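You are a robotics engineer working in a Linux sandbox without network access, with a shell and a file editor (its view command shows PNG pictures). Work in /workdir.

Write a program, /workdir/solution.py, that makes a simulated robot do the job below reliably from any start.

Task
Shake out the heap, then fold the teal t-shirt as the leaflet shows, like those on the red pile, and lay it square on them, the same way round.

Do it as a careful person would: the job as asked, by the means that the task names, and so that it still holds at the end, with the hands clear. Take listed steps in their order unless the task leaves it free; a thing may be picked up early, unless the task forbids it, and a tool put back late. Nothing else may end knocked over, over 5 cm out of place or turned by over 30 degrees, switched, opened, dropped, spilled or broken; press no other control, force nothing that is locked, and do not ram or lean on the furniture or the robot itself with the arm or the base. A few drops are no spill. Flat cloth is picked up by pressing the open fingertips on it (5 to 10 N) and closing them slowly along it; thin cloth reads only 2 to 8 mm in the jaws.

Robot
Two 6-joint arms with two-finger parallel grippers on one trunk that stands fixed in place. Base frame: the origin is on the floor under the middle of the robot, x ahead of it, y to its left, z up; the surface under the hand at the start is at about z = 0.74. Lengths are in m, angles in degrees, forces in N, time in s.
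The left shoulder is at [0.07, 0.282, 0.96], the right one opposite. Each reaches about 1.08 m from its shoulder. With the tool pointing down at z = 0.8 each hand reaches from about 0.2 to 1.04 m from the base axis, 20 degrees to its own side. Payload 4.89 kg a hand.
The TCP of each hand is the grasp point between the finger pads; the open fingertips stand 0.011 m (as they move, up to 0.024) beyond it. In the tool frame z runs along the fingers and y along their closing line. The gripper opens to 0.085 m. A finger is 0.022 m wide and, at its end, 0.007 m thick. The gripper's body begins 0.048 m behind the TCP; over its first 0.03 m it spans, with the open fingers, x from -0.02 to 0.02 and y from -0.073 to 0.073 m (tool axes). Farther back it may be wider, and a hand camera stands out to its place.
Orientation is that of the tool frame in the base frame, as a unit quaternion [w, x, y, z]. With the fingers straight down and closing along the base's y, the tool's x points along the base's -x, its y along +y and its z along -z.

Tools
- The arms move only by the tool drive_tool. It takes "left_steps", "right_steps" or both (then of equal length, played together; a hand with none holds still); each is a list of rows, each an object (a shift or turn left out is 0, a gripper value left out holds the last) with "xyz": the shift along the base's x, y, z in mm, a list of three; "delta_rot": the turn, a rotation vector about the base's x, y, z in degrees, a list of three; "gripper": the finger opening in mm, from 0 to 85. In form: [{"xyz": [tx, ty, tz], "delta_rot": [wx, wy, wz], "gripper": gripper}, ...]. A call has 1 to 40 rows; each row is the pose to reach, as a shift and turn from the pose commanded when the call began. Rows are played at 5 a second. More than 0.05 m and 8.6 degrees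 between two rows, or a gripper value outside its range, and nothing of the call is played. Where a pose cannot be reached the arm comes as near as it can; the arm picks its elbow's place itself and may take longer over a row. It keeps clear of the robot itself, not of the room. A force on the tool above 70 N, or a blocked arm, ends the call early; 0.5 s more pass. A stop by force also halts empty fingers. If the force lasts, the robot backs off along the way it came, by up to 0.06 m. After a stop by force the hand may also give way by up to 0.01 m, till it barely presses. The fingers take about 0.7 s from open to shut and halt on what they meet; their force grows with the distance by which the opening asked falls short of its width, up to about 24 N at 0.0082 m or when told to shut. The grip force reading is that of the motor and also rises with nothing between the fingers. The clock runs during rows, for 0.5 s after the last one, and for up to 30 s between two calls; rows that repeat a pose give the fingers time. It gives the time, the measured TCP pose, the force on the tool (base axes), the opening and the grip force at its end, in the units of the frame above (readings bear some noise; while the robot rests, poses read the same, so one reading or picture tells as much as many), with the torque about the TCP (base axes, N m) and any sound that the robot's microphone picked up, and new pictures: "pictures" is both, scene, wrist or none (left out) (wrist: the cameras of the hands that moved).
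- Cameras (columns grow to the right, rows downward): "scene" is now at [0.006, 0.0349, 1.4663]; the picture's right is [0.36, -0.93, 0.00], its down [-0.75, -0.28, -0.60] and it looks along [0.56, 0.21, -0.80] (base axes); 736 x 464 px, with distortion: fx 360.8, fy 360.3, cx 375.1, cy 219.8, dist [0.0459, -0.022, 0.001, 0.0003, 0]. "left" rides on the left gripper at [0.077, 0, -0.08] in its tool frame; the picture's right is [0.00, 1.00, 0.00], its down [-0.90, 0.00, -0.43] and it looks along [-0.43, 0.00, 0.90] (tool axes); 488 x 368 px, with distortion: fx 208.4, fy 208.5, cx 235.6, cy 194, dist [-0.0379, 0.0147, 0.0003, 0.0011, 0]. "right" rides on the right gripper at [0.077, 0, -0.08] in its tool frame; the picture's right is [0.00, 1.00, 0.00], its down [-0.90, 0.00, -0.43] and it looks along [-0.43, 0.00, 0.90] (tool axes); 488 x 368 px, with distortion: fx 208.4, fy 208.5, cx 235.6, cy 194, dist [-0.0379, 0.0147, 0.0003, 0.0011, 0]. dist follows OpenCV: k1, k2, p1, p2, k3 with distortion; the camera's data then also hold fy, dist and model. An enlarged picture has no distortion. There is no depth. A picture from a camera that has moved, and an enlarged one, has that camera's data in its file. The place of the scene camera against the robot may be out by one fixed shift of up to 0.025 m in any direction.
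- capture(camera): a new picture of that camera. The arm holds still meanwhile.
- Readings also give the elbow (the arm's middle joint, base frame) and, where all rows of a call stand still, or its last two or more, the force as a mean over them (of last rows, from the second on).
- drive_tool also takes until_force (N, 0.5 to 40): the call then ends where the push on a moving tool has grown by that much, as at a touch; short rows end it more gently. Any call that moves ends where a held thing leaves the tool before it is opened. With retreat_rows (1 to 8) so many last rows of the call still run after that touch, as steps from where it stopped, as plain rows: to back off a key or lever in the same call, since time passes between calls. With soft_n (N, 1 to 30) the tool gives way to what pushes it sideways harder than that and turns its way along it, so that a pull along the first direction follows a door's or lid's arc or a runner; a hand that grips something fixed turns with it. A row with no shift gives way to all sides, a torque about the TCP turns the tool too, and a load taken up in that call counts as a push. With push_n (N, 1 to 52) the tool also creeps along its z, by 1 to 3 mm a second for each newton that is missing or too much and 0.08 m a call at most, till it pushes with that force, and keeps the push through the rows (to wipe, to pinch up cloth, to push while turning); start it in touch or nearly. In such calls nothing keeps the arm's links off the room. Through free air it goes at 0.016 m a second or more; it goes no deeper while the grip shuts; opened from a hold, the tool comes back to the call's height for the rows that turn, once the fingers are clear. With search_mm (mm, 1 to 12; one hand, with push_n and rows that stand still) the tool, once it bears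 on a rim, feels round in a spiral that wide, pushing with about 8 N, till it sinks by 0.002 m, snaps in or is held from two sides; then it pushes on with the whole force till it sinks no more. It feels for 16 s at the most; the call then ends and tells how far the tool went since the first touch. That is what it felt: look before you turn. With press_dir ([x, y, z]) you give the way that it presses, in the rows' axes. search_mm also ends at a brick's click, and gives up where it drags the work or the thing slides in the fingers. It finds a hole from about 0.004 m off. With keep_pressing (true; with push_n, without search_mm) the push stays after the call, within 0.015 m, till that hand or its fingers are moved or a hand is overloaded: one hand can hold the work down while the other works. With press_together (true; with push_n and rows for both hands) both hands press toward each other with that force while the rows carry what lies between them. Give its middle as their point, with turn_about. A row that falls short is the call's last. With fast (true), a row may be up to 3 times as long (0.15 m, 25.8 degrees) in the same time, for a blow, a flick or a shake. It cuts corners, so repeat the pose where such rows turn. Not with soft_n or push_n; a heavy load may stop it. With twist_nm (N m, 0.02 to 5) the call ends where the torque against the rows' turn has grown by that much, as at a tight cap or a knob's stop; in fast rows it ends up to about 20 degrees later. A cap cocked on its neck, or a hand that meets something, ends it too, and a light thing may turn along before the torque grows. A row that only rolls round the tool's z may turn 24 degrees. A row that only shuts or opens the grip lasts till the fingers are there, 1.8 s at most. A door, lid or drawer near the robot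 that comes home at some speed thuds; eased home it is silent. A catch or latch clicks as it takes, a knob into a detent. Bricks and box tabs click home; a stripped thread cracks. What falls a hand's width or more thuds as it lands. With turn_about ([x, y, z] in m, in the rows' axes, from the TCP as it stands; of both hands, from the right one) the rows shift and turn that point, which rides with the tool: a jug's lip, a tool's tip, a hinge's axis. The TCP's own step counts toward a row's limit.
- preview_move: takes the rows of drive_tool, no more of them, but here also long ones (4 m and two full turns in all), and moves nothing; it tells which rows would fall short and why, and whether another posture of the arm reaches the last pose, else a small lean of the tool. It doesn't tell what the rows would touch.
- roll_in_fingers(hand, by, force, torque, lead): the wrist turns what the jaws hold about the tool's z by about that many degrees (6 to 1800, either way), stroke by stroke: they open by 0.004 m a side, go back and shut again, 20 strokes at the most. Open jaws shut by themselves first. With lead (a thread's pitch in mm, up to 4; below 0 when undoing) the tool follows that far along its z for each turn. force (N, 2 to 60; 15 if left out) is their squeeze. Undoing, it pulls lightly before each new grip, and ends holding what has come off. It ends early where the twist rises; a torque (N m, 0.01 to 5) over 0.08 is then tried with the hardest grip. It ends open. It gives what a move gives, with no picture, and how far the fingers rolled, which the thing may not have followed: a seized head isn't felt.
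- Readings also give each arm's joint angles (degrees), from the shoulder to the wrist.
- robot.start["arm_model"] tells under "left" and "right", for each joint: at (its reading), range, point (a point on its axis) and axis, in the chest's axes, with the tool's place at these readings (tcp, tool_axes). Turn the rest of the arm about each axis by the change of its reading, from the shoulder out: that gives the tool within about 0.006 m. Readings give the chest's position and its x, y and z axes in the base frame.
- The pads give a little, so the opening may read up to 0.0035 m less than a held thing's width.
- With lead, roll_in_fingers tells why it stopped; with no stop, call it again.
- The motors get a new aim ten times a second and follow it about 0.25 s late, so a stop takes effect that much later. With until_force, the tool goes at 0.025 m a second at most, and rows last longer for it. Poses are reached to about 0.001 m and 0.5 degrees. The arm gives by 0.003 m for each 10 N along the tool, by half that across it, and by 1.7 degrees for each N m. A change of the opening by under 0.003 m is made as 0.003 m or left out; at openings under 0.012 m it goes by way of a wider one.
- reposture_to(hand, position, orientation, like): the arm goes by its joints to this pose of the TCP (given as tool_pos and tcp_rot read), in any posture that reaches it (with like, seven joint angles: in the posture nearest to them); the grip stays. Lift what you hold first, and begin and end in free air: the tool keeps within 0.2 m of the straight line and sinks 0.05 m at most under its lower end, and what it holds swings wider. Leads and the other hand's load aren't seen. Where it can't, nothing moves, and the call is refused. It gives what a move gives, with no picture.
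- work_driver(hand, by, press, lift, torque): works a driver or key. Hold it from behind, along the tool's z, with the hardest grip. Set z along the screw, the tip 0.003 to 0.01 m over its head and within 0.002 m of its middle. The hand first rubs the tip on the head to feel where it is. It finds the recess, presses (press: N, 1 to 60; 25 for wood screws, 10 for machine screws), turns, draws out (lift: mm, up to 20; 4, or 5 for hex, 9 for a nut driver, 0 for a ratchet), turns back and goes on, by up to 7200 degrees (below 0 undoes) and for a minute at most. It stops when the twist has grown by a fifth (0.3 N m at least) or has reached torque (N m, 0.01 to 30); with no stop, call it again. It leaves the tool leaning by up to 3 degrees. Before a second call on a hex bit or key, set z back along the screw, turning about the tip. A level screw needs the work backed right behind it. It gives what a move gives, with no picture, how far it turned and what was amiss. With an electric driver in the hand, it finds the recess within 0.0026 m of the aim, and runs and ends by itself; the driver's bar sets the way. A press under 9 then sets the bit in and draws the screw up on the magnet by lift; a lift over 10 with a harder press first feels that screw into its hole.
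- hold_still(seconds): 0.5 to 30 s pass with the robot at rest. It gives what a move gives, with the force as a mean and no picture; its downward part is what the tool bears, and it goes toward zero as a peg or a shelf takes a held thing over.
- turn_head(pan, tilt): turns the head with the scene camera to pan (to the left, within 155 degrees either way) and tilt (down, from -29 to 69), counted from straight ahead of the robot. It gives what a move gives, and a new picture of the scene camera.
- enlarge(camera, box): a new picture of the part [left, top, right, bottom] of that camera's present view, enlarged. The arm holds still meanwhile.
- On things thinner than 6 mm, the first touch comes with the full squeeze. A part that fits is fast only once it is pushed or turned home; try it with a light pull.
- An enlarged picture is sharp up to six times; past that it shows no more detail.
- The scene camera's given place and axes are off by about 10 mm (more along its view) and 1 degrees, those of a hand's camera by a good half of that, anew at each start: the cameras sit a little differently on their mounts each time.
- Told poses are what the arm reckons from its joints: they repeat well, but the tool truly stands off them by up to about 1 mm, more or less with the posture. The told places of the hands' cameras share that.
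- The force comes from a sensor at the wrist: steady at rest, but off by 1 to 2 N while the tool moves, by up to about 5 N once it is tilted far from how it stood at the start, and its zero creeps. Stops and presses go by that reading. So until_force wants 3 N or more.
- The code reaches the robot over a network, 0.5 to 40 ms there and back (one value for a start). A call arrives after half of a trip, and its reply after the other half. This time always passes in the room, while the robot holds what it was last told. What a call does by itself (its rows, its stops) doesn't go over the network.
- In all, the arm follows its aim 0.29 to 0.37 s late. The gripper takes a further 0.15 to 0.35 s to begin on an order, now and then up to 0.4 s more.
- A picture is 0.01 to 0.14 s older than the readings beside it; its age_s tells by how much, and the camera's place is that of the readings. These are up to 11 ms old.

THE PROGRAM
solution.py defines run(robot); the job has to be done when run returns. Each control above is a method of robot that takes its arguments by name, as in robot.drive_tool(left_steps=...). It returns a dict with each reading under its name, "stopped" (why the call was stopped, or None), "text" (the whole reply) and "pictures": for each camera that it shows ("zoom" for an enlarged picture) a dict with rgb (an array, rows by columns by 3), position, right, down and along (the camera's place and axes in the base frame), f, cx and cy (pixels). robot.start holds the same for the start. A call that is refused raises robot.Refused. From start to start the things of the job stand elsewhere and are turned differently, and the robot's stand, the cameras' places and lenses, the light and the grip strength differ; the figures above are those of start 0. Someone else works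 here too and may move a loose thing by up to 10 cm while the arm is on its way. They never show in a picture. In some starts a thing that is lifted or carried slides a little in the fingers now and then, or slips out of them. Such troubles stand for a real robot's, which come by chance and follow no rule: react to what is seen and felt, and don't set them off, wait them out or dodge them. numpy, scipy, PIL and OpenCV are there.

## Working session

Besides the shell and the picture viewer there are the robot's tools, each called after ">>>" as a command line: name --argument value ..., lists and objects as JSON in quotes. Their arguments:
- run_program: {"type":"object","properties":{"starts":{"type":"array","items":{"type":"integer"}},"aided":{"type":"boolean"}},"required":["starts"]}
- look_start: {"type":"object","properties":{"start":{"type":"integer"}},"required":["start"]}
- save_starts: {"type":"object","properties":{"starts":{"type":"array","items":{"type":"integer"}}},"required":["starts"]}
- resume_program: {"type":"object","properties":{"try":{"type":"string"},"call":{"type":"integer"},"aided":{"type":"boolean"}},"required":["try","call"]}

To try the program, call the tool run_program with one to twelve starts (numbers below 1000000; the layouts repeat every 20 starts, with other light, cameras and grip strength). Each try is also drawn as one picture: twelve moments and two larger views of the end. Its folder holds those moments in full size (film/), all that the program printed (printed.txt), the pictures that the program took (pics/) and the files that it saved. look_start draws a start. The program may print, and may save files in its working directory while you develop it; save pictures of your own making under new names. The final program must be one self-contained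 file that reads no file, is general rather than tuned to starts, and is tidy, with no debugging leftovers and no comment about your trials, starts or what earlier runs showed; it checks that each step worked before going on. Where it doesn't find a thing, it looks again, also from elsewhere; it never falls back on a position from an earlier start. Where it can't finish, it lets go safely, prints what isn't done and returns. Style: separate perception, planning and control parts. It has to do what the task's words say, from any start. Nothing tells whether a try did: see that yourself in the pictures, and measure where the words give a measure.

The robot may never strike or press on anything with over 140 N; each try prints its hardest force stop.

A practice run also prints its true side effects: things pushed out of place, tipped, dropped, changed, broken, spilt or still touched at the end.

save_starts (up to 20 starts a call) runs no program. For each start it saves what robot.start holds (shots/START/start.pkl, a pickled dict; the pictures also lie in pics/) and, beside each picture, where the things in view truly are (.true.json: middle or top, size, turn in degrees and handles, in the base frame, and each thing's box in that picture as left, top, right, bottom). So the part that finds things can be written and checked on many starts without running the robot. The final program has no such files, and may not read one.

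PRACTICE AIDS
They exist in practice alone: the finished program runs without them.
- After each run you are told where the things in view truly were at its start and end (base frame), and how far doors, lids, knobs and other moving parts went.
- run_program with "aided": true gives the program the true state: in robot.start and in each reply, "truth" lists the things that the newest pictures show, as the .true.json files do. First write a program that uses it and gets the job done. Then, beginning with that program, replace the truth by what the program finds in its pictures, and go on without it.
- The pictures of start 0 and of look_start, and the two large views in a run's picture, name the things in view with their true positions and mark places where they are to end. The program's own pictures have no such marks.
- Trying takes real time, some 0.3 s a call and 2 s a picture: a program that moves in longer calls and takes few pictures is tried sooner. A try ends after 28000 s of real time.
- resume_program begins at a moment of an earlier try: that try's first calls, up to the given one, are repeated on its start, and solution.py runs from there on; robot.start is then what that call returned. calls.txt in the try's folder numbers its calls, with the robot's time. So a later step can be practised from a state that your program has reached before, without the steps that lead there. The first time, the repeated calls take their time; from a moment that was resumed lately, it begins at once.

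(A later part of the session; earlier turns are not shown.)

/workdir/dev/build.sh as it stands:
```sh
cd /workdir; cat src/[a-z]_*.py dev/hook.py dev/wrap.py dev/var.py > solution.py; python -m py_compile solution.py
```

```bash
cd /workdir && cat src/e_control.py
```

```text
# ---------------------------------------------------------------- control: arms and cameras

SLOW = ()


class Arms:
    """Moves the two hands through poses given in the base frame."""

    def __init__(self, robot):
        self.robot = robot
        self.reading = robot.start
        self.obstacles = np.zeros((0, 3))  # points that the wrists keep clear of

    def pose(self, hand):
        w, x, y, z = self.reading[hand + "_tcp_rot"]
        rot = Rotation.from_quat([x, y, z, w])
        return Pose(np.array(self.reading[hand + "_tool_pos"]) + rot.apply([0, 0, TIP]), rot)

    def holds(self, hand):
        return 0.0006 < self.reading[hand + "_opening"] < 0.018

    def check_hold(self, hands, when):
        if not all(self.holds(hand) for hand in hands):
            raise Spoiled(f"the shirt was not in the fingers {when}")

    def _steps(self, tracks):
        steps = {}
        for hand, track in tracks.items():
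            now, rows = self.pose(hand), []
            for pose in track:
                rows.append({"xyz": ((pose.tcp - now.tcp) * 1000).tolist(),
                             "delta_rot": (pose.rot * now.rot.inv()).as_rotvec(degrees=True).tolist()})
                if pose.grip is not None:
                    rows[-1]["gripper"] = float(pose.grip)
            steps[hand + "_steps"] = rows
        return steps

    def play(self, tracks, **options):
        """Plays one pose a row; False if the robot stopped early."""
        for first in range(0, len(next(iter(tracks.values()))), 40):
            part = {hand: track[first:first + 40] for hand, track in tracks.items()}
            try:
                self.reading = self.robot.drive_tool(**self._steps(part), **options)
            except self.robot.Refused as refusal:
                raise Spoiled(f"a move was refused: {refusal}") from refusal
            if self.reading["stopped"]:
                return False
        return True

    def tracks(self, ways, stride, twist):
        """Rows that lead the hands together through their waypoints in even steps."""
        now = {hand: self.pose(hand) for hand in ways}
        tracks = {hand: [] for hand in ways}
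        for goals in zip(*ways.values()):
            goals = dict(zip(ways, goals))
            turns = {hand: (goals[hand].rot * now[hand].rot.inv()).as_rotvec() for hand in ways}
            count = max(1, *(math.ceil(max(np.linalg.norm(goals[hand].tcp - now[hand].tcp) / stride,
                                           math.degrees(np.linalg.norm(turns[hand])) / twist) - 1e-6)
                             for hand in ways))
            for hand, goal in goals.items():
                for share in np.arange(1, count + 1) / count:
                    tracks[hand].append(Pose(now[hand].tip + share * (goal.tip - now[hand].tip),
                                             Rotation.from_rotvec(share * turns[hand]) * now[hand].rot, goal.grip))
            now = goals
        return tracks

    def attempt(self, ways, speed):
        """Goes through waypoints at about `speed` m/s; True if the last ones were reached."""
        ways = {hand: [within_reach(hand, pose, self.obstacles) for pose in (way if isinstance(way, list) else [way])]
                for hand, way in ways.items()}
        fast = speed > 0.225
        tracks = self.tracks(ways, speed / 5, 20.0 if fast else 8.0)
        return self.play(tracks, fast=fast) and all(self.is_at(hand, way[-1]) for hand, way in ways.items())

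    def move(self, ways, speed):
        if not self.attempt(ways, speed):
            raise Spoiled("a hand did not get where it had to go")

    def is_at(self, hand, goal):
        now = self.pose(hand)
        return np.linalg.norm(now.tip - goal.tip) < 0.015 and (now.rot * goal.rot.inv()).magnitude() < 0.15

    def rise(self, hands, height, speed=0.3):
        self.attempt({hand: self.pose(hand).moved(height * UP) for hand in hands}, speed)

    def rest(self, hands=HANDS, poses=REST):
        away = [hand for hand in hands if not self.is_at(hand, poses[hand])]
        ways = {hand: way_to_rest(hand, self.pose(hand), poses[hand]) for hand in away}
        if ways and not self.attempt(ways, 0.65):
            for hand in away:
                self.attempt({hand: poses[hand]}, 0.4)

    def set_grip(self, hands, opening):
        self.play({hand: [replace(self.pose(hand), grip=opening)] for hand in hands})

    def pinch(self, widths, force=7.5):
        """Presses the open fingertips on the cloth and shuts them along it."""
        self.play({hand: [replace(self.pose(hand), grip=grip) for grip in (width, width, *SLOW, 0)]
                   for hand, width in widths.items()}, push_n=force, press_dir=[0, 0, -1])

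    def tauten(self, widest, step, slack):
        """Draws the hands apart until the cloth between them pulls, then eases off; gives their distance."""
        gap = self.pose("left").tip - self.pose("right").tip
        apart = at_height(unit(gap[:2]), 0)
        shifts = np.arange(step, max(2 * step, (widest - np.linalg.norm(gap)) / 2), step)
        self.play({hand: [self.pose(hand).moved(side * shift * apart) for shift in shifts]
                   for hand, side in SIDE.items()}, until_force=3)
        self.play({hand: [self.pose(hand).moved(-side * slack * apart)] for hand, side in SIDE.items()})
        return np.linalg.norm(self.pose("left").tip - self.pose("right").tip)

    def shake(self, hands, swing):
        self.play({hand: [within_reach(hand, self.pose(hand).moved(share * np.array(swing)), self.obstacles)
                          for share in (1, -0.7, 1, -0.7, 0, 0)] for hand in hands}, fast=True)
        self.check_hold(hands, "after shaking")


class Eyes:
    """The head camera, calibrated on the robot's own fingertips, and the hand cameras."""

    def __init__(self, robot):
        self.robot = robot
        self.error = np.zeros(6)
        self.wide = None

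    def aim(self, pan):
        self.wide = self.robot.turn_head(pan=pan, tilt=50)["pictures"]["scene"]

    def whole(self):
        return View(self.robot.capture(camera="scene")["pictures"]["scene"], self.error)

    def around(self, points):
        box = View(self.wide, self.error).box_around(points)
        return View(self.robot.enlarge(camera="scene", box=box)["pictures"]["zoom"], self.error)

    def from_hand(self, hand):
        return View(self.robot.capture(camera=hand)["pictures"][hand])

    def calibrate(self, arms):
        sightings, self.error = [], np.zeros(6)
        for spots in 2 * SHOW_FINGERS:
            if len(sightings) >= 5:
                break
            arms.attempt({hand: showing_pose(hand, np.array(spot), self.wide["position"])
                          for hand, spot in zip(HANDS, spots)}, 0.6)
            arms.set_grip(HANDS, 0)
            for hand in HANDS:
                pose = arms.pose(hand)
                view = self.around(pose.tip + 0.07 * np.vstack([np.eye(3), -np.eye(3)]))
                found = find_fingertip(view, pose)
                if found:
                    sightings.append((view.picture, pose, *found))
        if len(sightings) < 3:
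            raise Trouble("the head camera does not see the fingertips")
        self.error = fit_mount_error(sightings)
```

```bash
cd /workdir && cat src/f_job.py
```

```text
# ---------------------------------------------------------------- control: the job

MOST_STEPS = 45
MOST_SMOOTHINGS = 4
HEAD_PANS = (3, 28, -22)
FLAT_MISFIT = 0.018
PACKET_SLACK = 0.003


class Job:
    """Looks at the shirt before each step, and does what its shape then calls for."""

    def __init__(self, robot):
        self.arms, self.eyes = Arms(robot), Eyes(robot)
        self.scene = None
        self.view = None
        self.pile = None      # the pile's rectangle as the hand camera measured it
        self.folds = 0        # folds begun since the shirt lay flat
        self.heading = 0.0    # where its collar points
        self.hem_lays = 0     # lays by the whole hem in a row
        self.failures = 0     # spoiled steps in a row
        self.tried = []       # spots that were pinched since the shirt was last lifted
        self.done = False

    def do(self):
        self.survey()
        for _ in range(MOST_STEPS):
            try:
                self.step()
                self.failures, self.tried = 0, []
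            except Spoiled:
                self.failures += 1
                self.let_go()
            if self.done:
                return
        raise Trouble("too many steps went wrong")

    def step(self):
        outline = self.look(0.02 if self.folds == 3 else 0.003)
        shape = self.recognise(outline)
        if shape is None or self.failures >= 3:
            self.shake_out(outline)
        elif self.folds < 2:
            self.fold_side(shape)
        elif self.folds == 2:
            self.fold_hem(shape)
        elif not is_placed(shape, self.scene):
            self.swing_round(shape)
        elif not self.pile:
            self.measure_pile()
        else:
            self.turn_onto_pile(shape)

    def recognise(self, outline):
        """The shirt's neat shape after the last fold or, if that did not come off, before it; else None."""
        for self.folds in sorted({self.folds, max(self.folds - 1, 0), 0}, reverse=True):
            shape = self.as_packet(outline) if self.folds == 3 else self.as_flat(outline)
            if shape:
                self.heading = shape.frame.angle
                return shape
        return None

    def as_flat(self, outline):
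        right = right_side(self.heading)
        shirt = fit_pattern(outline, [right, -right][:self.folds], [self.heading] if self.folds else (0, 180))
        if self.folds:
            return shirt if shirt.misfit < FLAT_MISFIT + 0.004 else None
        flat = shirt.misfit < FLAT_MISFIT and (right_side(shirt.frame.angle) not in shirt.tucked or self.hem_lays >= 2)
        return shirt if flat and abs(wrap(shirt.frame.angle, 0, 180)) < 20 and print_share(self.view) < 0.005 else None

    def as_packet(self, outline):
        packet = fit_box(outline, self.heading)
        sized = (np.abs(np.subtract((packet.length, packet.width), PACKET_SIZE)) < (0.028, 0.02)).all()
        return packet if sized and packet.beyond(outline) < 0.018 and crease_share(self.view, packet) < 0.03 else None

    # ---- looking

    def survey(self):
        """Finds the table, the leaflet, the pile and the shirt, from other head poses if need be."""
        for pan in HEAD_PANS:
            self.eyes.aim(pan)
            self.eyes.calibrate(self.arms)
            for poses in (REST, ASIDE):
                self.arms.rest(poses=poses)
                view = self.eyes.whole()
                table = find_table(view)
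                scene = Scene(table, find_leaflet(view, table), find_pile(view, table))
                if scene.pile is not None and find_shirt(view, scene, TABLE_Z) is not None:
                    self.scene, self.pile = scene, None
                    return
        raise Trouble("the teal shirt or the red pile is nowhere in sight")

    def look(self, height=0.003, hands=HANDS):
        """The shirt's outline as it lies now, seen with the given hands out of the way."""
        self.arms.rest(hands)
        view = self.eyes.whole()
        if len(hands) == 2:
            self.update_scene(view)
        rough = find_shirt(view, self.scene, TABLE_Z + height)
        if rough is not None:
            self.view = self.eyes.around([over(xy + margin, 0) for xy in rough[::5] for margin in (-0.04, 0.04)])
            outline = find_shirt(self.view, self.scene, TABLE_Z + height)
            return rough if outline is None else outline
        self.let_go()
        self.survey()
        raise Spoiled("the shirt was out of sight")

    def update_scene(self, view):
        table, pile = self.scene.table, find_pile(view, self.scene.table)
        if pile is None or area_of(pile) < 0.03:
            pile = self.scene.pile
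        if spatial.distance.directed_hausdorff(pile, self.scene.pile)[0] > 0.008:
            self.pile = None
        self.scene = Scene(table, find_leaflet(view, table), pile)
        self.arms.obstacles = self.scene.obstacles

    def measure(self, spot, mask, height):
        """Outlines of a colour's patch near a spot, from the right hand's camera turned both ways."""
        outlines = []
        for yaw in (-80, 100):
            pose = viewing_pose(spot, yaw)
            self.arms.move({"right": [replace(pose, rot=attitude(10)), pose] if yaw > 0 else pose}, 0.6)
            self.view = self.eyes.from_hand("right")
            found = [o for o in blobs(self.view, mask(self.view), TABLE_Z + height, 0.015)
                     if np.linalg.norm(o.mean(0) - spot) < 0.16]
            if not found:
                raise Spoiled("the hand camera did not see the top of the pile")
            outlines.append(found[0])
        return outlines

    def measure_pile(self):
        outlines = self.measure(middle_of(self.scene.pile), red_mask, PILE_HEIGHT - 0.01)
        self.pile = Box(mean_frame([fit_box(o, collar_heading(o)).frame for o in outlines]), *PACKET_SIZE)

    # ---- taking and leaving

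    def pinch(self, grasps, height):
        """Gives the hands whose pinch came up empty."""
        self.arms.move({hand: grasp.pose(HOVER) for hand, grasp in grasps.items()}, 0.5)
        self.arms.move({hand: grasp.pose(height) for hand, grasp in grasps.items()}, 0.15)
        self.arms.pinch({hand: grasp.width * 1000 for hand, grasp in grasps.items()})
        return [hand for hand in grasps if not self.arms.holds(hand)]

    def take(self, grasps):
        """Pinches crumpled cloth; where the fingers come up empty, once more, wider and farther in."""
        self.tried += [grasp.spot for grasp in grasps.values()]
        empty = self.pinch(grasps, 0.01)
        if empty:
            self.arms.rise(empty, HOVER)
            self.pinch({hand: replace(grasps[hand], width=0.05, rim=grasps[hand].rim + 0.012) for hand in empty}, 0.015)
        self.arms.check_hold(grasps, "after a pinch")

    def take_by_top(self, hand, spot):
        """Comes down on a heap until it bears, and grips what is under the fingers."""
        self.arms.move({hand: Pose(over(spot, 0.16), attitude(), 50)}, 0.5)
        self.arms.move({hand: Pose(over(spot, 0.07), attitude(), 50)}, 0.2)
        self.arms.play({hand: [Pose(over(spot, height), attitude()) for height in (0.035, 0.0)]}, until_force=3)
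        self.arms.set_grip([hand], 0)
        self.arms.check_hold([hand], "after a grip on the heap")

    def leave(self, hands):
        self.arms.set_grip(hands, 45)
        self.arms.rise(hands, 0.1)

    def let_go(self):
        """Sets down whatever the hands hold on the free part of the table, and clears away."""
        holding = [hand for hand in HANDS if self.arms.holds(hand)]
        tips = np.array([self.arms.pose(hand).tip for hand in holding])
        if holding and self.scene and tips[:, 2].max() > TABLE_Z + 0.05:
            self.arms.rest([hand for hand in HANDS if hand not in holding])
            shift = at_height([self.scene.table.near + 0.25, spread_line(self.scene)] - tips.mean(0)[:2], 0)
            self.arms.attempt({hand: self.arms.pose(hand).moved(shift + max(0, 0.98 - tip[2]) * UP)
                               for hand, tip in zip(holding, tips)}, 0.2)
            self.arms.attempt({hand: replace(self.arms.pose(hand), tip=over(self.arms.pose(hand).tip, 0.08))
                               for hand in holding}, 0.2)
        low = [hand for hand in HANDS if self.arms.pose(hand).tip[2] < 0.95]
        self.arms.set_grip(HANDS, 45)
        if low:
            self.arms.rise(low, 0.1, 0.2)
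        self.arms.rest()

    # ---- shaking out

    def shake_out(self, outline):
        """One round of shaking and laying, by the best hold that the shirt offers."""
        self.folds, hem_lays, self.hem_lays = 0, self.hem_lays, 0
        hem, corner = find_hem(outline), find_hem_corner(self.view, outline)
        spread = area_of(outline) > 0.055
        if hem and abs(wrap(hem.angle, 0, 180)) < 50 and self.are_free(grasps := hem_grasps(hem, HEM_HOLD)):
            self.lay_by_hem(grasps)
            self.hem_lays = hem_lays + 1
        elif spread and corner and (grasps := hem_corners(outline, corner, self.scene, self.tried)):
            self.lay_by_hem(grasps)
        elif spread and (grasps := two_corners(outline, self.scene, self.tried)):
            self.take(grasps)
            self.lay_by_corners()
        else:
            self.find_two_ends(outline)
            self.lay_by_corners()

    def are_free(self, grasps):
        return all(grasp.is_free(hand, self.scene, self.tried) for hand, grasp in grasps.items())

    def trail(self, hand):
        """Lifts what the hand holds, shakes it, and lays it down drawn out."""
        top, *down = trail_way(self.scene)
        start = self.arms.pose(hand).tip
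        self.arms.move({hand: [Pose(over(0.7 * start + 0.3 * top.tip, 0.33), attitude()), top]}, 0.35)
        self.arms.shake([hand], (0, 0, -0.055))
        self.arms.move({hand: down}, 0.3)
        self.arms.check_hold([hand], "at the end of a trail")
        self.tried = []

    def take_far_end(self, hand, outline, point):
        grasp = far_end(hand, outline, point, self.scene, self.tried)
        if not grasp:
            raise Spoiled("no end of the shirt was in reach")
        self.take({hand: grasp})

    def find_two_ends(self, outline):
        """What trails farthest behind a held point is a corner: gets one such into each hand."""
        centre = outline.mean(0)
        hand = "left" if centre[1] > -0.1 else "right"
        self.take_by_top(hand, centre)
        self.trail(hand)
        held = self.arms.pose(hand).tip
        self.leave([hand])
        self.take_far_end("left", self.look(), held)
        self.trail("left")
        self.take_far_end("right", self.look(hands=["right"]), self.arms.pose("left").tip)

    def hang(self, x, depth, widest, yaw):
        """Raises the shirt between both hands, draws it taut and shakes it; gives the hands' distance."""
        span = np.linalg.norm(self.arms.pose("left").tip - self.arms.pose("right").tip) - 0.02
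        self.arms.rise(HANDS, 0.08, 0.22)
        self.arms.move(curtain(x, spread_line(self.scene), depth + 0.07, min(span, widest - 0.05), yaw), 0.3)
        span = self.arms.tauten(widest, 0.005, 0.008)
        self.arms.shake(HANDS, (0.04, 0, 0.04))
        return span

    def lay_by_corners(self):
        depth, end = 0.34, max(self.scene.table.near + 0.07, 0.35)
        span = self.hang(end + 0.6 * depth, depth, SHIRT_DIAGONAL, 0)
        self.arms.move(together(lay_steps(end + depth + DRAG, end, spread_line(self.scene), depth, span, 0)), 0.3)
        self.leave(HANDS)

    def lay_by_hem(self, grasps):
        """Hangs the shirt by its hem, sees which way it faces, and lays it on its front."""
        x, y = near_end(self.scene) + 0.22, spread_line(self.scene)
        self.take(grasps)
        span = self.hang(x, HEM_DEPTH, 2 * HEM_HOLD + 0.02, 90)
        self.view = self.eyes.around([over((x, y + aside), height) for aside in (-0.27, 0.27) for height in (0.04, 0.52)])
        onward = -1 if print_share(self.view) > 0.008 else 1
        for ways in hem_lay_ways(x, onward, span, self.scene):
            self.arms.move(ways, 0.3)
        self.arms.check_hold(HANDS, "when it was laid down")
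        self.arms.set_grip(HANDS, 22)
        self.arms.move({hand: release_way(self.arms.pose(hand), np.array([onward, 0])) for hand in HANDS}, 0.15)

    # ---- folding

    def fold(self, flaps, height):
        if self.pinch({hand: flap.grasp for hand, flap in flaps.items()}, height):
            raise Spoiled("a pinch came up empty")
        self.folds += 1
        self.arms.move({hand: flap.way() for hand, flap in flaps.items()}, 0.17)
        self.arms.check_hold(flaps, "at the end of a fold")
        self.arms.set_grip(flaps, 22)
        self.arms.move({hand: release_way(self.arms.pose(hand), heading(flap.line.angle))
                        for hand, flap in flaps.items()}, 0.12)

    def fold_side(self, shirt):
        """Folds in the side on the robot's right first; the other once both hands can reach it."""
        right = right_side(shirt.frame.angle)
        if self.folds and (shift := folding_shift(shirt, self.scene)) is not None:
            self.draw_right(shirt, right, shift)
            return
        flaps = side_flaps(shirt, -right if self.folds else right)
        self.fold(flaps, 0.005)
        hand, sleeve = next(iter(flaps.items()))
        self.arms.move({hand: sleeve.stroke(CUFF_STROKE)}, 0.12)

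    def draw_right(self, shirt, side, shift):
        """Presses on the folded right side with both hands and draws the shirt toward it."""
        spots = sorted((shirt.frame.world([u, 0.055 * side]) for u in (0.11, 0.33)), key=lambda xy: xy[0])
        poses = {hand: Pose(over(spot, 0.006), attitude(), 25) for hand, spot in zip(HANDS, spots)}
        self.arms.move({hand: pose.moved(HOVER * UP, 25) for hand, pose in poses.items()}, 0.5)
        self.arms.move(poses, 0.15)
        self.arms.play({hand: [self.arms.pose(hand).moved(at_height(share * shift, 0)) for share in np.linspace(0, 1, 10)]
                        for hand in HANDS}, push_n=4)
        self.arms.rise(HANDS, HOVER)

    def fold_hem(self, strip):
        flaps = hem_flaps(strip)
        self.fold(flaps, 0.007)
        onward = strip.frame.turn([1, 0])
        edges = {hand: flap.mirrored(flap.grasp.edge) for hand, flap in flaps.items()}
        self.arms.move({hand: stroke_way(edge - 0.085 * onward, edge + 0.005 * onward, flaps[hand].grasp.yaw, HEM_STROKE)
                        for hand, edge in edges.items()}, 0.1)

    # ---- turning over

    def swing_round(self, packet):
        """Presses the open fingers on the packet and turns it on the table till both hands can scoop it."""
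        goal, start = turning_place(self.scene), packet.frame
        turn, shift = wrap(goal.angle - start.angle, 90), goal.origin - start.origin
        turn += np.clip(0.3 * turn, -10, 10)
        pose = Pose(over(start.origin, 0.002), attitude(45 - turn / 2), 85)
        self.arms.move({"right": pose.moved(HOVER * UP, 85)}, 0.5)
        self.arms.move({"right": pose}, 0.15)
        self.heading = goal.angle
        shares = np.linspace(0, 1, 2 + int(max(abs(turn) / 8, np.linalg.norm(shift) / 0.015)))
        self.arms.play({"right": [Pose(pose.tip + at_height(share * shift, 0), attitude(45 + (share - 0.5) * turn))
                                  for share in shares]}, push_n=4)
        self.arms.rise(["right"], HOVER)

    def scoop_up(self, packet):
        scoops = {hand: Scoop(packet, hand) for hand in HANDS}
        self.arms.move({hand: scoop.approach() for hand, scoop in scoops.items()}, 0.5)
        self.arms.move({hand: scoop.pose(-0.015, 0.006) for hand, scoop in scoops.items()}, 0.15)
        self.arms.play({hand: [scoop.pose(-0.015, -0.006)] for hand, scoop in scoops.items()}, until_force=3)
        touch = np.mean([self.arms.pose(hand).tip[2] - scoop.pose(0, 0).tip[2] for hand, scoop in scoops.items()])
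        height = np.clip(touch + 0.0007, -0.001, 0.002)
        self.arms.play({hand: [scoop.pose(inside, height) for inside in np.linspace(-0.005, SCOOP_DEPTH, 4)]
                        for hand, scoop in scoops.items()})
        self.arms.set_grip(HANDS, 0)
        self.arms.check_hold(HANDS, "after scooping")
        half = self.arms.tauten(packet.width - 0.02, 0.0015, PACKET_SLACK) / 2
        frame = scoops["left"].frame
        return frame, Hold(half, -np.mean([frame.local(self.arms.pose(hand).tip)[0] for hand in HANDS]))

    def turn_onto_pile(self, packet):
        frame, hold = self.scoop_up(packet)
        carry, lay = hold.carry_and_lay(self.pile)
        self.folds = 0
        self.arms.move(hold.lift(frame), 0.2)
        self.arms.move(carry, 0.22)
        self.arms.check_hold(HANDS, "over the pile")
        self.arms.move(lay, 0.13)
        self.slip_out()
        self.inspect(self.smooth())

    def slip_out(self):
        """Draws the loosened fingers out sideways."""
        self.arms.set_grip(HANDS, RELEASE_OPENING)
        outward = {hand: heading(self.pile.frame.angle + side * (90 - LAY_SKEW)) for hand, side in SIDE.items()}
        ways = {hand: [self.arms.pose(hand).moved(at_height(reach * way, rise))
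                       for reach, rise in ((0.05, 0.004), (0.06, 0.06))] for hand, way in outward.items()}
        if not self.arms.attempt(ways, 0.06):
            self.arms.move(ways, 0.06)

    def smooth(self):
        """Spreads the gathered front until the collar lies open in the middle; gives the shirt's last outlines."""
        points = 0.7 * COLLAR_POINTS
        for _ in range(MOST_SMOOTHINGS):
            ways = smoothing_ways(self.pile, points)
            self.arms.move({hand: [way[0].moved(0.04 * UP, 0), way[0]] for hand, way in ways.items()}, 0.4)
            self.arms.move(ways, 0.1)
            self.arms.rest()
            outlines = self.measure(self.pile.frame.origin, teal_mask, PILE_HEIGHT + 0.016)
            self.arms.rest()
            points = np.mean([collar_points(outline, self.pile.frame) for outline in outlines], 0)
            if np.abs(points - COLLAR_POINTS).max() < 0.006:
                break
        return outlines

    def inspect(self, outlines):
        """Checks that the shirt lies square on the pile with its print on top."""
        pile = self.pile
        corners = np.mean([fit_box(outline, pile.frame.angle).corners() for outline in outlines], 0)
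        off = np.abs(pile.frame.local(corners) - pile.frame.local(pile.corners())).max()
        bare = sum(map(area_of, blobs(self.view, red_mask(self.view), TABLE_Z + PILE_HEIGHT, 0.0)))
        if off > 0.022 or bare > 0.006:
            raise Spoiled("the shirt did not lie square on the pile")
        if print_share(self.view) < 0.04:
            raise Spoiled("the print did not show")
        self.done = True


def run(robot):
    job = Job(robot)
    try:
        job.do()
    except Trouble as trouble:
        job.let_go()
        print(f"Not done: the shirt is not {'' if job.folds == 3 else 'folded or '}neatly on the pile ({trouble}).")
```

```bash
cd /workdir && cat > dev/var.py <<'E'
COMMON=dict(ONCE=True,cap=200)
def _v(apart,width,rim,slow=False,**k): return dict(HEM_APART=apart,HEM_JAWS=dict(width=width/1000,rim=rim/1000),HEM_SLOW=(24,18,13) if slow else (),**k)
VAR={1:_v(.074,30,6),3:_v(.074,30,6),13:_v(.074,30,6),8:_v(.074,38,6),5:_v(.074,38,6),14:_v(.078,30,6,True),6:_v(.070,34,8),10:_v(.078,34,6),
 12:_v(.066,40,8),16:_v(.074,30,6,True),17:_v(.074,34,8,True),19:_v(.070,30,10)}
E
sh dev/build.sh && python dev/dry.py 2>&1 | tail -5; tail -8 solution.py; cat dev/rep.py; cat dev/sheet.py; cat dev/all.py
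```

```text
    leant right 4 [ 0.73 -0.06  1.11] gap 0.065 ['<module>', 'step', 'shake_out', 'lay_by_corners']
    leant left 12 [0.65 0.33 1.2 ] gap 0.022 ['<module>', 'step', 'shake_out', 'lay_by_hem']
    leant right 12 [0.65 0.05 1.2 ] gap 0.023 ['<module>', 'step', 'shake_out', 'lay_by_hem']
    leant right 2 [0.76 0.05 0.78] gap 0.068 ['<module>', 'step', 'shake_out', 'lay_by_hem']
done 182.99999999999991 0
    except TimeUp: log('TIME UP')
    except Exception:
        import traceback; log(traceback.format_exc())
    log('END')
COMMON=dict(ONCE=True,cap=200)
def _v(apart,width,rim,slow=False,**k): return dict(HEM_APART=apart,HEM_JAWS=dict(width=width/1000,rim=rim/1000),HEM_SLOW=(24,18,13) if slow else (),**k)
VAR={1:_v(.074,30,6),3:_v(.074,30,6),13:_v(.074,30,6),8:_v(.074,38,6),5:_v(.074,38,6),14:_v(.078,30,6,True),6:_v(.070,34,8),10:_v(.078,34,6),
 12:_v(.066,40,8),16:_v(.074,30,6,True),17:_v(.074,34,8,True),19:_v(.070,30,10)}
import sys,re,ast,glob,numpy as np
run=sys.argv[1]
for s in sys.argv[2].split(','):
    L=open(f'runs/{run}_start{s}/log.txt').read().split('\n'); out=[]; last=None; stage=''
    for l in L:
        m=re.search(r'TRUE (\[\[.*?\]\]) (\[.*?\]) top (\S+) open (\S+) box (.*)',l)
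        if m: last=(np.array(ast.literal_eval(m[1])),np.array(ast.literal_eval(m[2])),float(m[3]),float(m[4]),np.array(ast.literal_eval(m[5])))
        if l.startswith('> '): stage=l[2:]
        def T():
            b=last[4][:,:2]; d=np.linalg.norm(b-np.roll(b,1,0),axis=1); d=sorted([(d[0]+d[2])/2,(d[1]+d[3])/2])
            return 'true %.3fx%.3f top %.3f'%(d[1],d[0],last[2])
        f=[float(x) for x in re.findall(r'(?:length|width)=np.float64\(([^)]*)\)',l)]
        if l.strip().startswith('Box('): out.append('pk %.3fx%.3f'%tuple(f)+(' '+T() if last else ''))
        if l.strip().startswith('[Box(') and len(f)==4: out.append('wr %.3fx%.3f'%((f[0]+f[2])/2,(f[1]+f[3])/2)+(' '+T() if last and last[2]>0.79 else ''))
        if l.startswith('!!'): out.append(l[:90])
    print(s,L[0][:150]); print('   ',' | '.join(out))
import sys,glob,cv2,numpy as np,os
sys.path.insert(0,'dev'); from montage import montage
# usage: sheet.py run width starts tags   (tag or tag:k for the k-th of that tag, -1 last)
run,w,starts,tags=sys.argv[1],int(sys.argv[2]),sys.argv[3].split(','),sys.argv[4].split(',')
ims=[];lab=[]
for s in starts:
    for t in tags:
        name,_,k=t.partition(':'); fs=sorted(glob.glob(f'runs/{run}_start{s}/s*_{name}.jpg'))
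        try: im=cv2.imread(fs[int(k or -1)])
        except IndexError: im=np.zeros((10,10,3),np.uint8)
        h=max(im.shape[:2]); sq=np.zeros((h,h,3),np.uint8); sq[:im.shape[0],:im.shape[1]]=im
        ims.append(sq); lab.append(f'{s} {t}')
cols=int(sys.argv[5]) if len(sys.argv)>5 else len(tags)
if os.path.exists('v/a.png'): os.remove('v/a.png')
cv2.imwrite('v/a.png',montage(ims,cols,w,lab))
import sys,glob,cv2,numpy as np,os
sys.path.insert(0,'dev'); from montage import montage
# usage: all.py run width starts cols [skip tags]
run,w,starts,cols=sys.argv[1],int(sys.argv[2]),sys.argv[3].split(','),int(sys.argv[4]); skip=sys.argv[5].split(',') if len(sys.argv)>5 else []
ims=[];lab=[]
for s in starts:
    for f in sorted(glob.glob(f'runs/{run}_start{s}/s[0-9]*_*.jpg')):
        t=os.path.basename(f)[1:-4]
        if t.split('_')[1] in skip: continue
        im=cv2.imread(f); h=max(im.shape[:2]); sq=np.zeros((h,h,3),np.uint8); sq[:im.shape[0],:im.shape[1]]=im
        ims.append(sq); lab.append(f'{s} {t}')
    while len(ims)%cols: ims.append(np.zeros((10,10,3),np.uint8)); lab.append('')
cv2.imwrite('v/a.png',montage(ims,cols,w,lab))
```

>>> run_program --starts '[1,3,5,6,8,10,12,13,14,16,17,19]' --aided true

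```text
start 1: the program ran to its end; ended at 177 s after 101 calls; force stops 0; side effects: none; picture: runs/015_start1/film.png
truly, at the start (base frame, m): teal t-shirt middle [0.553, -0.088, 0.742], its own corners (two of the hem, then the upper outer ends) [[0.322, -0.255, 0.742], [0.321, 0.078, 0.742], [0.667, 0.165, 0.743], [0.669, -0.34, 0.743]], the middle of its top edge [0.756, -0.087, 0.742], 100% lying open; folded red t-shirt middle [0.461, -0.497, 0.771], turned -103.0 degrees; folded red t-shirt middle [0.471, -0.498, 0.75], turned -106.0 degrees; t-shirt leaflet middle [0.868, -0.471, 0.873], turned -83.0 degrees
truly, at the end (base frame, m): teal t-shirt middle [0.447, -0.493, 0.796], its own corners (two of the hem, then the upper outer ends) [[0.546, -0.467, 0.791], [0.527, -0.556, 0.791], [0.476, -0.452, 0.795], [0.453, -0.543, 0.797]], the middle of its top edge [0.545, -0.519, 0.783], 26% lying open

start 3: the program ran to its end; ended at 137 s after 85 calls; force stops 0; side effects: none; picture: runs/015_start3/film.png
truly, at the start (base frame, m): teal t-shirt middle [0.46, 0.047, 0.742], its own corners (two of the hem, then the upper outer ends) [[0.23, -0.121, 0.742], [0.227, 0.212, 0.742], [0.573, 0.3, 0.743], [0.577, -0.205, 0.743]], the middle of its top edge [0.663, 0.048, 0.742], 100% lying open; t-shirt leaflet middle [0.771, -0.389, 0.873], turned -95.0 degrees; folded red t-shirt middle [0.354, -0.37, 0.771], turned -94.0 degrees; folded red t-shirt middle [0.364, -0.371, 0.75], turned -96.0 degrees
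truly, at the end (base frame, m): teal t-shirt middle [0.341, -0.37, 0.796], its own corners (two of the hem, then the upper outer ends) [[0.435, -0.345, 0.791], [0.424, -0.429, 0.791], [0.359, -0.321, 0.801], [0.35, -0.415, 0.802]], the middle of its top edge [0.446, -0.371, 0.784], 27% lying open

start 5: the program ran to its end; ended at 152 s after 93 calls; force stops 0; side effects: none; picture: runs/015_start5/film.png
truly, at the start (base frame, m): teal t-shirt middle [0.455, 0.058, 0.742], its own corners (two of the hem, then the upper outer ends) [[0.22, -0.104, 0.742], [0.227, 0.229, 0.742], [0.575, 0.308, 0.743], [0.565, -0.197, 0.743]], the middle of its top edge [0.658, 0.054, 0.742], 100% lying open; t-shirt leaflet middle [0.766, -0.338, 0.873], turned -95.0 degrees; folded red t-shirt middle [0.46, -0.363, 0.771], turned -87.0 degrees; folded red t-shirt middle [0.471, -0.357, 0.75], turned -90.0 degrees
truly, at the end (base frame, m): teal t-shirt middle [0.448, -0.365, 0.796], its own corners (two of the hem, then the upper outer ends) [[0.536, -0.318, 0.792], [0.535, -0.405, 0.791], [0.448, -0.331, 0.795], [0.452, -0.411, 0.8]], the middle of its top edge [0.549, -0.365, 0.786], 26% lying open

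start 6: the program ran to its end; ended at 202 s after 119 calls; force stops 0; side effects: shirt is still touched; picture: runs/015_start6/film.png
truly, at the start (base frame, m): teal t-shirt middle [0.458, -0.068, 0.742], its own corners (two of the hem, then the upper outer ends) [[0.225, -0.232, 0.742], [0.229, 0.101, 0.742], [0.576, 0.183, 0.743], [0.57, -0.322, 0.743]], the middle of its top edge [0.661, -0.071, 0.742], 100% lying open; t-shirt leaflet middle [0.783, -0.426, 0.873], turned -85.0 degrees; folded red t-shirt middle [0.396, -0.538, 0.771], turned -84.0 degrees; folded red t-shirt middle [0.408, -0.529, 0.75], turned -87.0 degrees
truly, at the end (base frame, m): teal t-shirt middle [0.544, 0.011, 1.125], its own corners (two of the hem, then the upper outer ends) [[0.577, 0.142, 0.998], [0.569, 0.25, 1.155], [0.489, -0.044, 1.077], [0.591, -0.173, 1.114]], the middle of its top edge [0.53, -0.167, 1.151], 27% lying open

start 8: the program ran to its end; ended at 194 s after 109 calls; force stops 0; side effects: none; picture: runs/015_start8/film.png
truly, at the start (base frame, m): teal t-shirt middle [0.434, 0.023, 0.742], its own corners (two of the hem, then the upper outer ends) [[0.204, -0.145, 0.742], [0.201, 0.188, 0.742], [0.547, 0.276, 0.743], [0.551, -0.229, 0.743]], the middle of its top edge [0.637, 0.024, 0.742], 100% lying open; t-shirt leaflet middle [0.78, -0.375, 0.873], turned -87.0 degrees; folded red t-shirt middle [0.363, -0.369, 0.771], turned -91.0 degrees; folded red t-shirt middle [0.373, -0.367, 0.75], turned -94.0 degrees
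truly, at the end (base frame, m): teal t-shirt middle [0.353, -0.369, 0.797], its own corners (two of the hem, then the upper outer ends) [[0.438, -0.324, 0.792], [0.438, -0.411, 0.792], [0.364, -0.324, 0.797], [0.365, -0.413, 0.796]], the middle of its top edge [0.458, -0.364, 0.785], 25% lying open

start 10: the program ran to its end; ended at 188 s after 109 calls; force stops 0; side effects: none; picture: runs/015_start10/film.png
truly, at the start (base frame, m): teal t-shirt middle [0.459, 0.037, 0.742], its own corners (two of the hem, then the upper outer ends) [[0.228, -0.13, 0.742], [0.227, 0.203, 0.742], [0.573, 0.29, 0.743], [0.575, -0.215, 0.743]], the middle of its top edge [0.662, 0.038, 0.742], 100% lying open; t-shirt leaflet middle [0.768, -0.398, 0.873], turned -89.0 degrees; folded red t-shirt middle [0.364, -0.341, 0.771], turned -95.0 degrees; folded red t-shirt middle [0.374, -0.343, 0.75], turned -98.0 degrees
truly, at the end (base frame, m): teal t-shirt middle [0.352, -0.336, 0.795], its own corners (two of the hem, then the upper outer ends) [[0.432, -0.302, 0.79], [0.427, -0.384, 0.79], [0.381, -0.296, 0.793], [0.368, -0.392, 0.796]], the middle of its top edge [0.453, -0.353, 0.783], 28% lying open

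start 12: the program ran to its end; ended at 172 s after 101 calls; force stops 0; side effects: none; picture: runs/015_start12/film.png
truly, at the start (base frame, m): teal t-shirt middle [0.455, 0.024, 0.742], its own corners (two of the hem, then the upper outer ends) [[0.225, -0.144, 0.742], [0.222, 0.189, 0.742], [0.568, 0.277, 0.743], [0.572, -0.228, 0.743]], the middle of its top edge [0.658, 0.025, 0.742], 100% lying open; t-shirt leaflet middle [0.771, -0.385, 0.873], turned -85.0 degrees; folded red t-shirt middle [0.448, -0.404, 0.771], turned -91.0 degrees; folded red t-shirt middle [0.458, -0.402, 0.75], turned -93.0 degrees
truly, at the end (base frame, m): teal t-shirt middle [0.435, -0.405, 0.795], its own corners (two of the hem, then the upper outer ends) [[0.515, -0.373, 0.791], [0.525, -0.448, 0.788], [0.449, -0.355, 0.794], [0.457, -0.458, 0.797]], the middle of its top edge [0.544, -0.408, 0.791], 26% lying open

start 13: the program ran to its end; ended at 194 s after 109 calls; force stops 0; side effects: none; picture: runs/015_start13/film.png
truly, at the start (base frame, m): teal t-shirt middle [0.461, 0.057, 0.742], its own corners (two of the hem, then the upper outer ends) [[0.23, -0.111, 0.742], [0.229, 0.222, 0.742], [0.575, 0.31, 0.743], [0.577, -0.195, 0.743]], the middle of its top edge [0.664, 0.058, 0.742], 100% lying open; t-shirt leaflet middle [0.797, -0.307, 0.873], turned -89.0 degrees; folded red t-shirt middle [0.389, -0.342, 0.771], turned -70.0 degrees; folded red t-shirt middle [0.397, -0.333, 0.75], turned -73.0 degrees
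truly, at the end (base frame, m): teal t-shirt middle [0.377, -0.346, 0.797], its own corners (two of the hem, then the upper outer ends) [[0.443, -0.263, 0.791], [0.463, -0.351, 0.791], [0.364, -0.312, 0.794], [0.398, -0.382, 0.801]], the middle of its top edge [0.475, -0.309, 0.8], 26% lying open

start 14: the program ran to its end; ended at 193 s after 109 calls; force stops 0; side effects: none; picture: runs/015_start14/film.png
truly, at the start (base frame, m): teal t-shirt middle [0.557, 0.06, 0.742], its own corners (two of the hem, then the upper outer ends) [[0.322, -0.102, 0.742], [0.329, 0.231, 0.742], [0.677, 0.31, 0.743], [0.667, -0.195, 0.743]], the middle of its top edge [0.76, 0.056, 0.742], 100% lying open; folded red t-shirt middle [0.538, -0.348, 0.771], turned -73.0 degrees; folded red t-shirt middle [0.547, -0.337, 0.75], turned -75.0 degrees; t-shirt leaflet middle [0.837, -0.371, 0.873], turned -90.0 degrees
truly, at the end (base frame, m): teal t-shirt middle [0.535, -0.35, 0.796], its own corners (two of the hem, then the upper outer ends) [[0.607, -0.299, 0.794], [0.638, -0.366, 0.792], [0.543, -0.3, 0.792], [0.564, -0.391, 0.797]], the middle of its top edge [0.64, -0.32, 0.784], 26% lying open

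start 16: the program ran to its end; ended at 130 s after 85 calls; force stops 0; side effects: none; picture: runs/015_start16/film.png
truly, at the start (base frame, m): teal t-shirt middle [0.462, 0.057, 0.742], its own corners (two of the hem, then the upper outer ends) [[0.229, -0.107, 0.742], [0.232, 0.226, 0.742], [0.58, 0.308, 0.743], [0.574, -0.197, 0.743]], the middle of its top edge [0.665, 0.055, 0.742], 100% lying open; t-shirt leaflet middle [0.757, -0.397, 0.873], turned -94.0 degrees; folded red t-shirt middle [0.453, -0.395, 0.771], turned -65.0 degrees; folded red t-shirt middle [0.46, -0.389, 0.75], turned -68.0 degrees
truly, at the end (base frame, m): teal t-shirt middle [0.441, -0.401, 0.797], its own corners (two of the hem, then the upper outer ends) [[0.496, -0.318, 0.791], [0.531, -0.392, 0.791], [0.424, -0.365, 0.804], [0.471, -0.439, 0.797]], the middle of its top edge [0.54, -0.355, 0.79], 27% lying open

start 17: the program ran to its end; ended at 198 s after 109 calls; force stops 0; side effects: none; picture: runs/015_start17/film.png
truly, at the start (base frame, m): teal t-shirt middle [0.494, 0.066, 0.742], its own corners (two of the hem, then the upper outer ends) [[0.263, -0.101, 0.742], [0.262, 0.232, 0.742], [0.608, 0.319, 0.743], [0.61, -0.186, 0.743]], the middle of its top edge [0.697, 0.067, 0.742], 100% lying open; folded red t-shirt middle [0.56, -0.374, 0.771], turned -60.0 degrees; folded red t-shirt middle [0.566, -0.369, 0.75], turned -63.0 degrees; t-shirt leaflet middle [0.84, -0.349, 0.873], turned -92.0 degrees
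truly, at the end (base frame, m): teal t-shirt middle [0.552, -0.38, 0.797], its own corners (two of the hem, then the upper outer ends) [[0.604, -0.299, 0.791], [0.659, -0.381, 0.788], [0.538, -0.334, 0.798], [0.591, -0.411, 0.802]], the middle of its top edge [0.648, -0.329, 0.79], 27% lying open

start 19: the program ran to its end; ended at 155 s after 93 calls; force stops 0; side effects: none; picture: runs/015_start19/film.png
truly, at the start (base frame, m): teal t-shirt middle [0.497, -0.014, 0.742], its own corners (two of the hem, then the upper outer ends) [[0.257, -0.168, 0.742], [0.275, 0.165, 0.742], [0.625, 0.232, 0.743], [0.598, -0.272, 0.743]], the middle of its top edge [0.7, -0.025, 0.742], 100% lying open; t-shirt leaflet middle [0.812, -0.453, 0.873], turned -88.0 degrees; folded red t-shirt middle [0.401, -0.394, 0.771], turned -94.0 degrees; folded red t-shirt middle [0.411, -0.395, 0.75], turned -97.0 degrees
truly, at the end (base frame, m): teal t-shirt middle [0.392, -0.394, 0.795], its own corners (two of the hem, then the upper outer ends) [[0.473, -0.361, 0.791], [0.473, -0.449, 0.793], [0.417, -0.341, 0.791], [0.417, -0.448, 0.798]], the middle of its top edge [0.505, -0.407, 0.789], 27% lying open
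```

```bash
cd /workdir && python dev/rep.py 015 1,3,5,6,8,10,12,13,14,16,17,19; python dev/sheet.py 015 320 1,3,5,6,8,10,12,13,14,16,17,19 end:-1 4
```

```text
1 1 {'ONCE': True, 'cap': 200, 'HEM_APART': 0.074, 'HEM_JAWS': {'width': 0.03, 'rim': 0.006}, 'HEM_SLOW': ()}
    pk 0.219x0.186 true 0.208x0.185 top 0.773 | pk 0.237x0.184 true 0.208x0.185 top 0.772 | wr 0.211x0.173 | pk 0.237x0.184 true 0.208x0.185 top 0.772 | wr 0.198x0.190 true 0.190x0.177 top 0.822 | wr 0.199x0.191 true 0.185x0.184 top 0.822 | wr 0.199x0.191 true 0.186x0.183 top 0.821
3 3 {'ONCE': True, 'cap': 200, 'HEM_APART': 0.074, 'HEM_JAWS': {'width': 0.03, 'rim': 0.006}, 'HEM_SLOW': ()}
    pk 0.219x0.190 true 0.205x0.184 top 0.777 | pk 0.234x0.187 true 0.206x0.182 top 0.777 | wr 0.206x0.169 | pk 0.234x0.188 true 0.206x0.182 top 0.777 | wr 0.193x0.186 true 0.184x0.181 top 0.822
5 5 {'ONCE': True, 'cap': 200, 'HEM_APART': 0.074, 'HEM_JAWS': {'width': 0.038, 'rim': 0.006}, 'HEM_SLOW': ()}
    pk 0.219x0.184 true 0.205x0.186 top 0.774 | pk 0.234x0.187 true 0.206x0.184 top 0.774 | wr 0.215x0.176 | pk 0.234x0.187 true 0.206x0.184 top 0.774 | wr 0.202x0.194 true 0.194x0.177 top 0.821 | wr 0.201x0.196 true 0.195x0.176 top 0.821
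6 6 {'ONCE': True, 'cap': 200, 'HEM_APART': 0.07, 'HEM_JAWS': {'width': 0.034, 'rim': 0.008}, 'HEM_SLOW': ()}
    pk 0.233x0.185 true 0.218x0.185 top 0.780 | pk 0.247x0.187 true 0.217x0.184 top 0.783
8 8 {'ONCE': True, 'cap': 200, 'HEM_APART': 0.074, 'HEM_JAWS': {'width': 0.038, 'rim': 0.006}, 'HEM_SLOW': ()}
    pk 0.217x0.186 true 0.203x0.184 top 0.778 | pk 0.234x0.187 true 0.205x0.184 top 0.778 | wr 0.217x0.178 | pk 0.234x0.187 true 0.205x0.184 top 0.778 | wr 0.196x0.198 true 0.192x0.171 top 0.826 | wr 0.196x0.198 true 0.187x0.177 top 0.825 | wr 0.197x0.199 true 0.187x0.177 top 0.825 | wr 0.197x0.199 true 0.187x0.177 top 0.825
10 10 {'ONCE': True, 'cap': 200, 'HEM_APART': 0.078, 'HEM_JAWS': {'width': 0.034, 'rim': 0.006}, 'HEM_SLOW': ()}
    pk 0.231x0.186 true 0.216x0.184 top 0.774 | pk 0.248x0.188 true 0.217x0.183 top 0.776 | wr 0.217x0.178 | pk 0.248x0.188 true 0.217x0.183 top 0.776 | wr 0.215x0.195 true 0.197x0.176 top 0.822 | wr 0.218x0.196 true 0.202x0.176 top 0.818 | wr 0.219x0.197 true 0.201x0.177 top 0.818 | wr 0.219x0.197 true 0.201x0.178 top 0.818
12 12 {'ONCE': True, 'cap': 200, 'HEM_APART': 0.066, 'HEM_JAWS': {'width': 0.04, 'rim': 0.008}, 'HEM_SLOW': ()}
    pk 0.226x0.187 true 0.210x0.184 top 0.775 | pk 0.240x0.188 true 0.210x0.183 top 0.775 | wr 0.211x0.173 | pk 0.240x0.188 true 0.210x0.183 top 0.775 | wr 0.200x0.186 true 0.190x0.175 top 0.825 | wr 0.202x0.187 true 0.190x0.181 top 0.825 | wr 0.202x0.188 true 0.189x0.183 top 0.824
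13 13 {'ONCE': True, 'cap': 200, 'HEM_APART': 0.074, 'HEM_JAWS': {'width': 0.03, 'rim': 0.006}, 'HEM_SLOW': ()}
    pk 0.222x0.186 true 0.207x0.186 top 0.775 | pk 0.238x0.187 true 0.206x0.185 top 0.777 | wr 0.208x0.171 | pk 0.238x0.187 true 0.206x0.185 top 0.777 | wr 0.183x0.190 true 0.187x0.177 top 0.829 | wr 0.183x0.193 true 0.189x0.177 top 0.828 | wr 0.185x0.194 true 0.190x0.178 top 0.828 | wr 0.187x0.195 true 0.193x0.177 top 0.827 | !! inspect the shirt did not lie square on the pile | !! turn the shirt did not lie square on the pile
14 14 {'ONCE': True, 'cap': 200, 'HEM_APART': 0.078, 'HEM_JAWS': {'width': 0.03, 'rim': 0.006}, 'HEM_SLOW': (24, 18, 13)}
    pk 0.222x0.184 true 0.207x0.186 top 0.776 | pk 0.242x0.185 true 0.207x0.186 top 0.776 | wr 0.216x0.178 | pk 0.241x0.185 true 0.207x0.186 top 0.776 | wr 0.203x0.190 true 0.188x0.181 top 0.825 | wr 0.203x0.191 true 0.187x0.182 top 0.825 | wr 0.203x0.192 true 0.186x0.183 top 0.825 | wr 0.203x0.192 true 0.186x0.183 top 0.825 | !! inspect the shirt did not lie square on the pile | !! turn the shirt did not lie square on the pile
16 16 {'ONCE': True, 'cap': 200, 'HEM_APART': 0.074, 'HEM_JAWS': {'width': 0.03, 'rim': 0.006}, 'HEM_SLOW': (24, 18, 13)}
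    pk 0.225x0.184 true 0.210x0.184 top 0.774 | pk 0.238x0.185 true 0.206x0.184 top 0.774 | wr 0.212x0.174 | pk 0.238x0.185 true 0.206x0.184 top 0.774 | wr 0.202x0.193 true 0.192x0.177 top 0.826
17 17 {'ONCE': True, 'cap': 200, 'HEM_APART': 0.074, 'HEM_JAWS': {'width': 0.034, 'rim': 0.008}, 'HEM_SLOW': (24, 18, 13)}
    pk 0.227x0.190 true 0.210x0.185 top 0.773 | pk 0.240x0.188 true 0.211x0.185 top 0.773 | wr 0.217x0.178 | pk 0.240x0.188 true 0.211x0.185 top 0.773 | wr 0.204x0.197 true 0.195x0.177 top 0.824 | wr 0.205x0.198 true 0.195x0.177 top 0.824 | wr 0.205x0.197 true 0.195x0.177 top 0.824 | wr 0.205x0.197 true 0.195x0.176 top 0.824 | !! inspect the shirt did not lie square on the pile | !! turn the shirt did not lie square on the pile
19 19 {'ONCE': True, 'cap': 200, 'HEM_APART': 0.07, 'HEM_JAWS': {'width': 0.03, 'rim': 0.01}, 'HEM_SLOW': ()}
    pk 0.230x0.184 true 0.212x0.182 top 0.774 | pk 0.244x0.184 true 0.215x0.180 top 0.773 | wr 0.207x0.170 | pk 0.244x0.184 true 0.215x0.180 top 0.773 | wr 0.199x0.179 true 0.197x0.177 top 0.825 | wr 0.201x0.180 true 0.198x0.183 top 0.824
```

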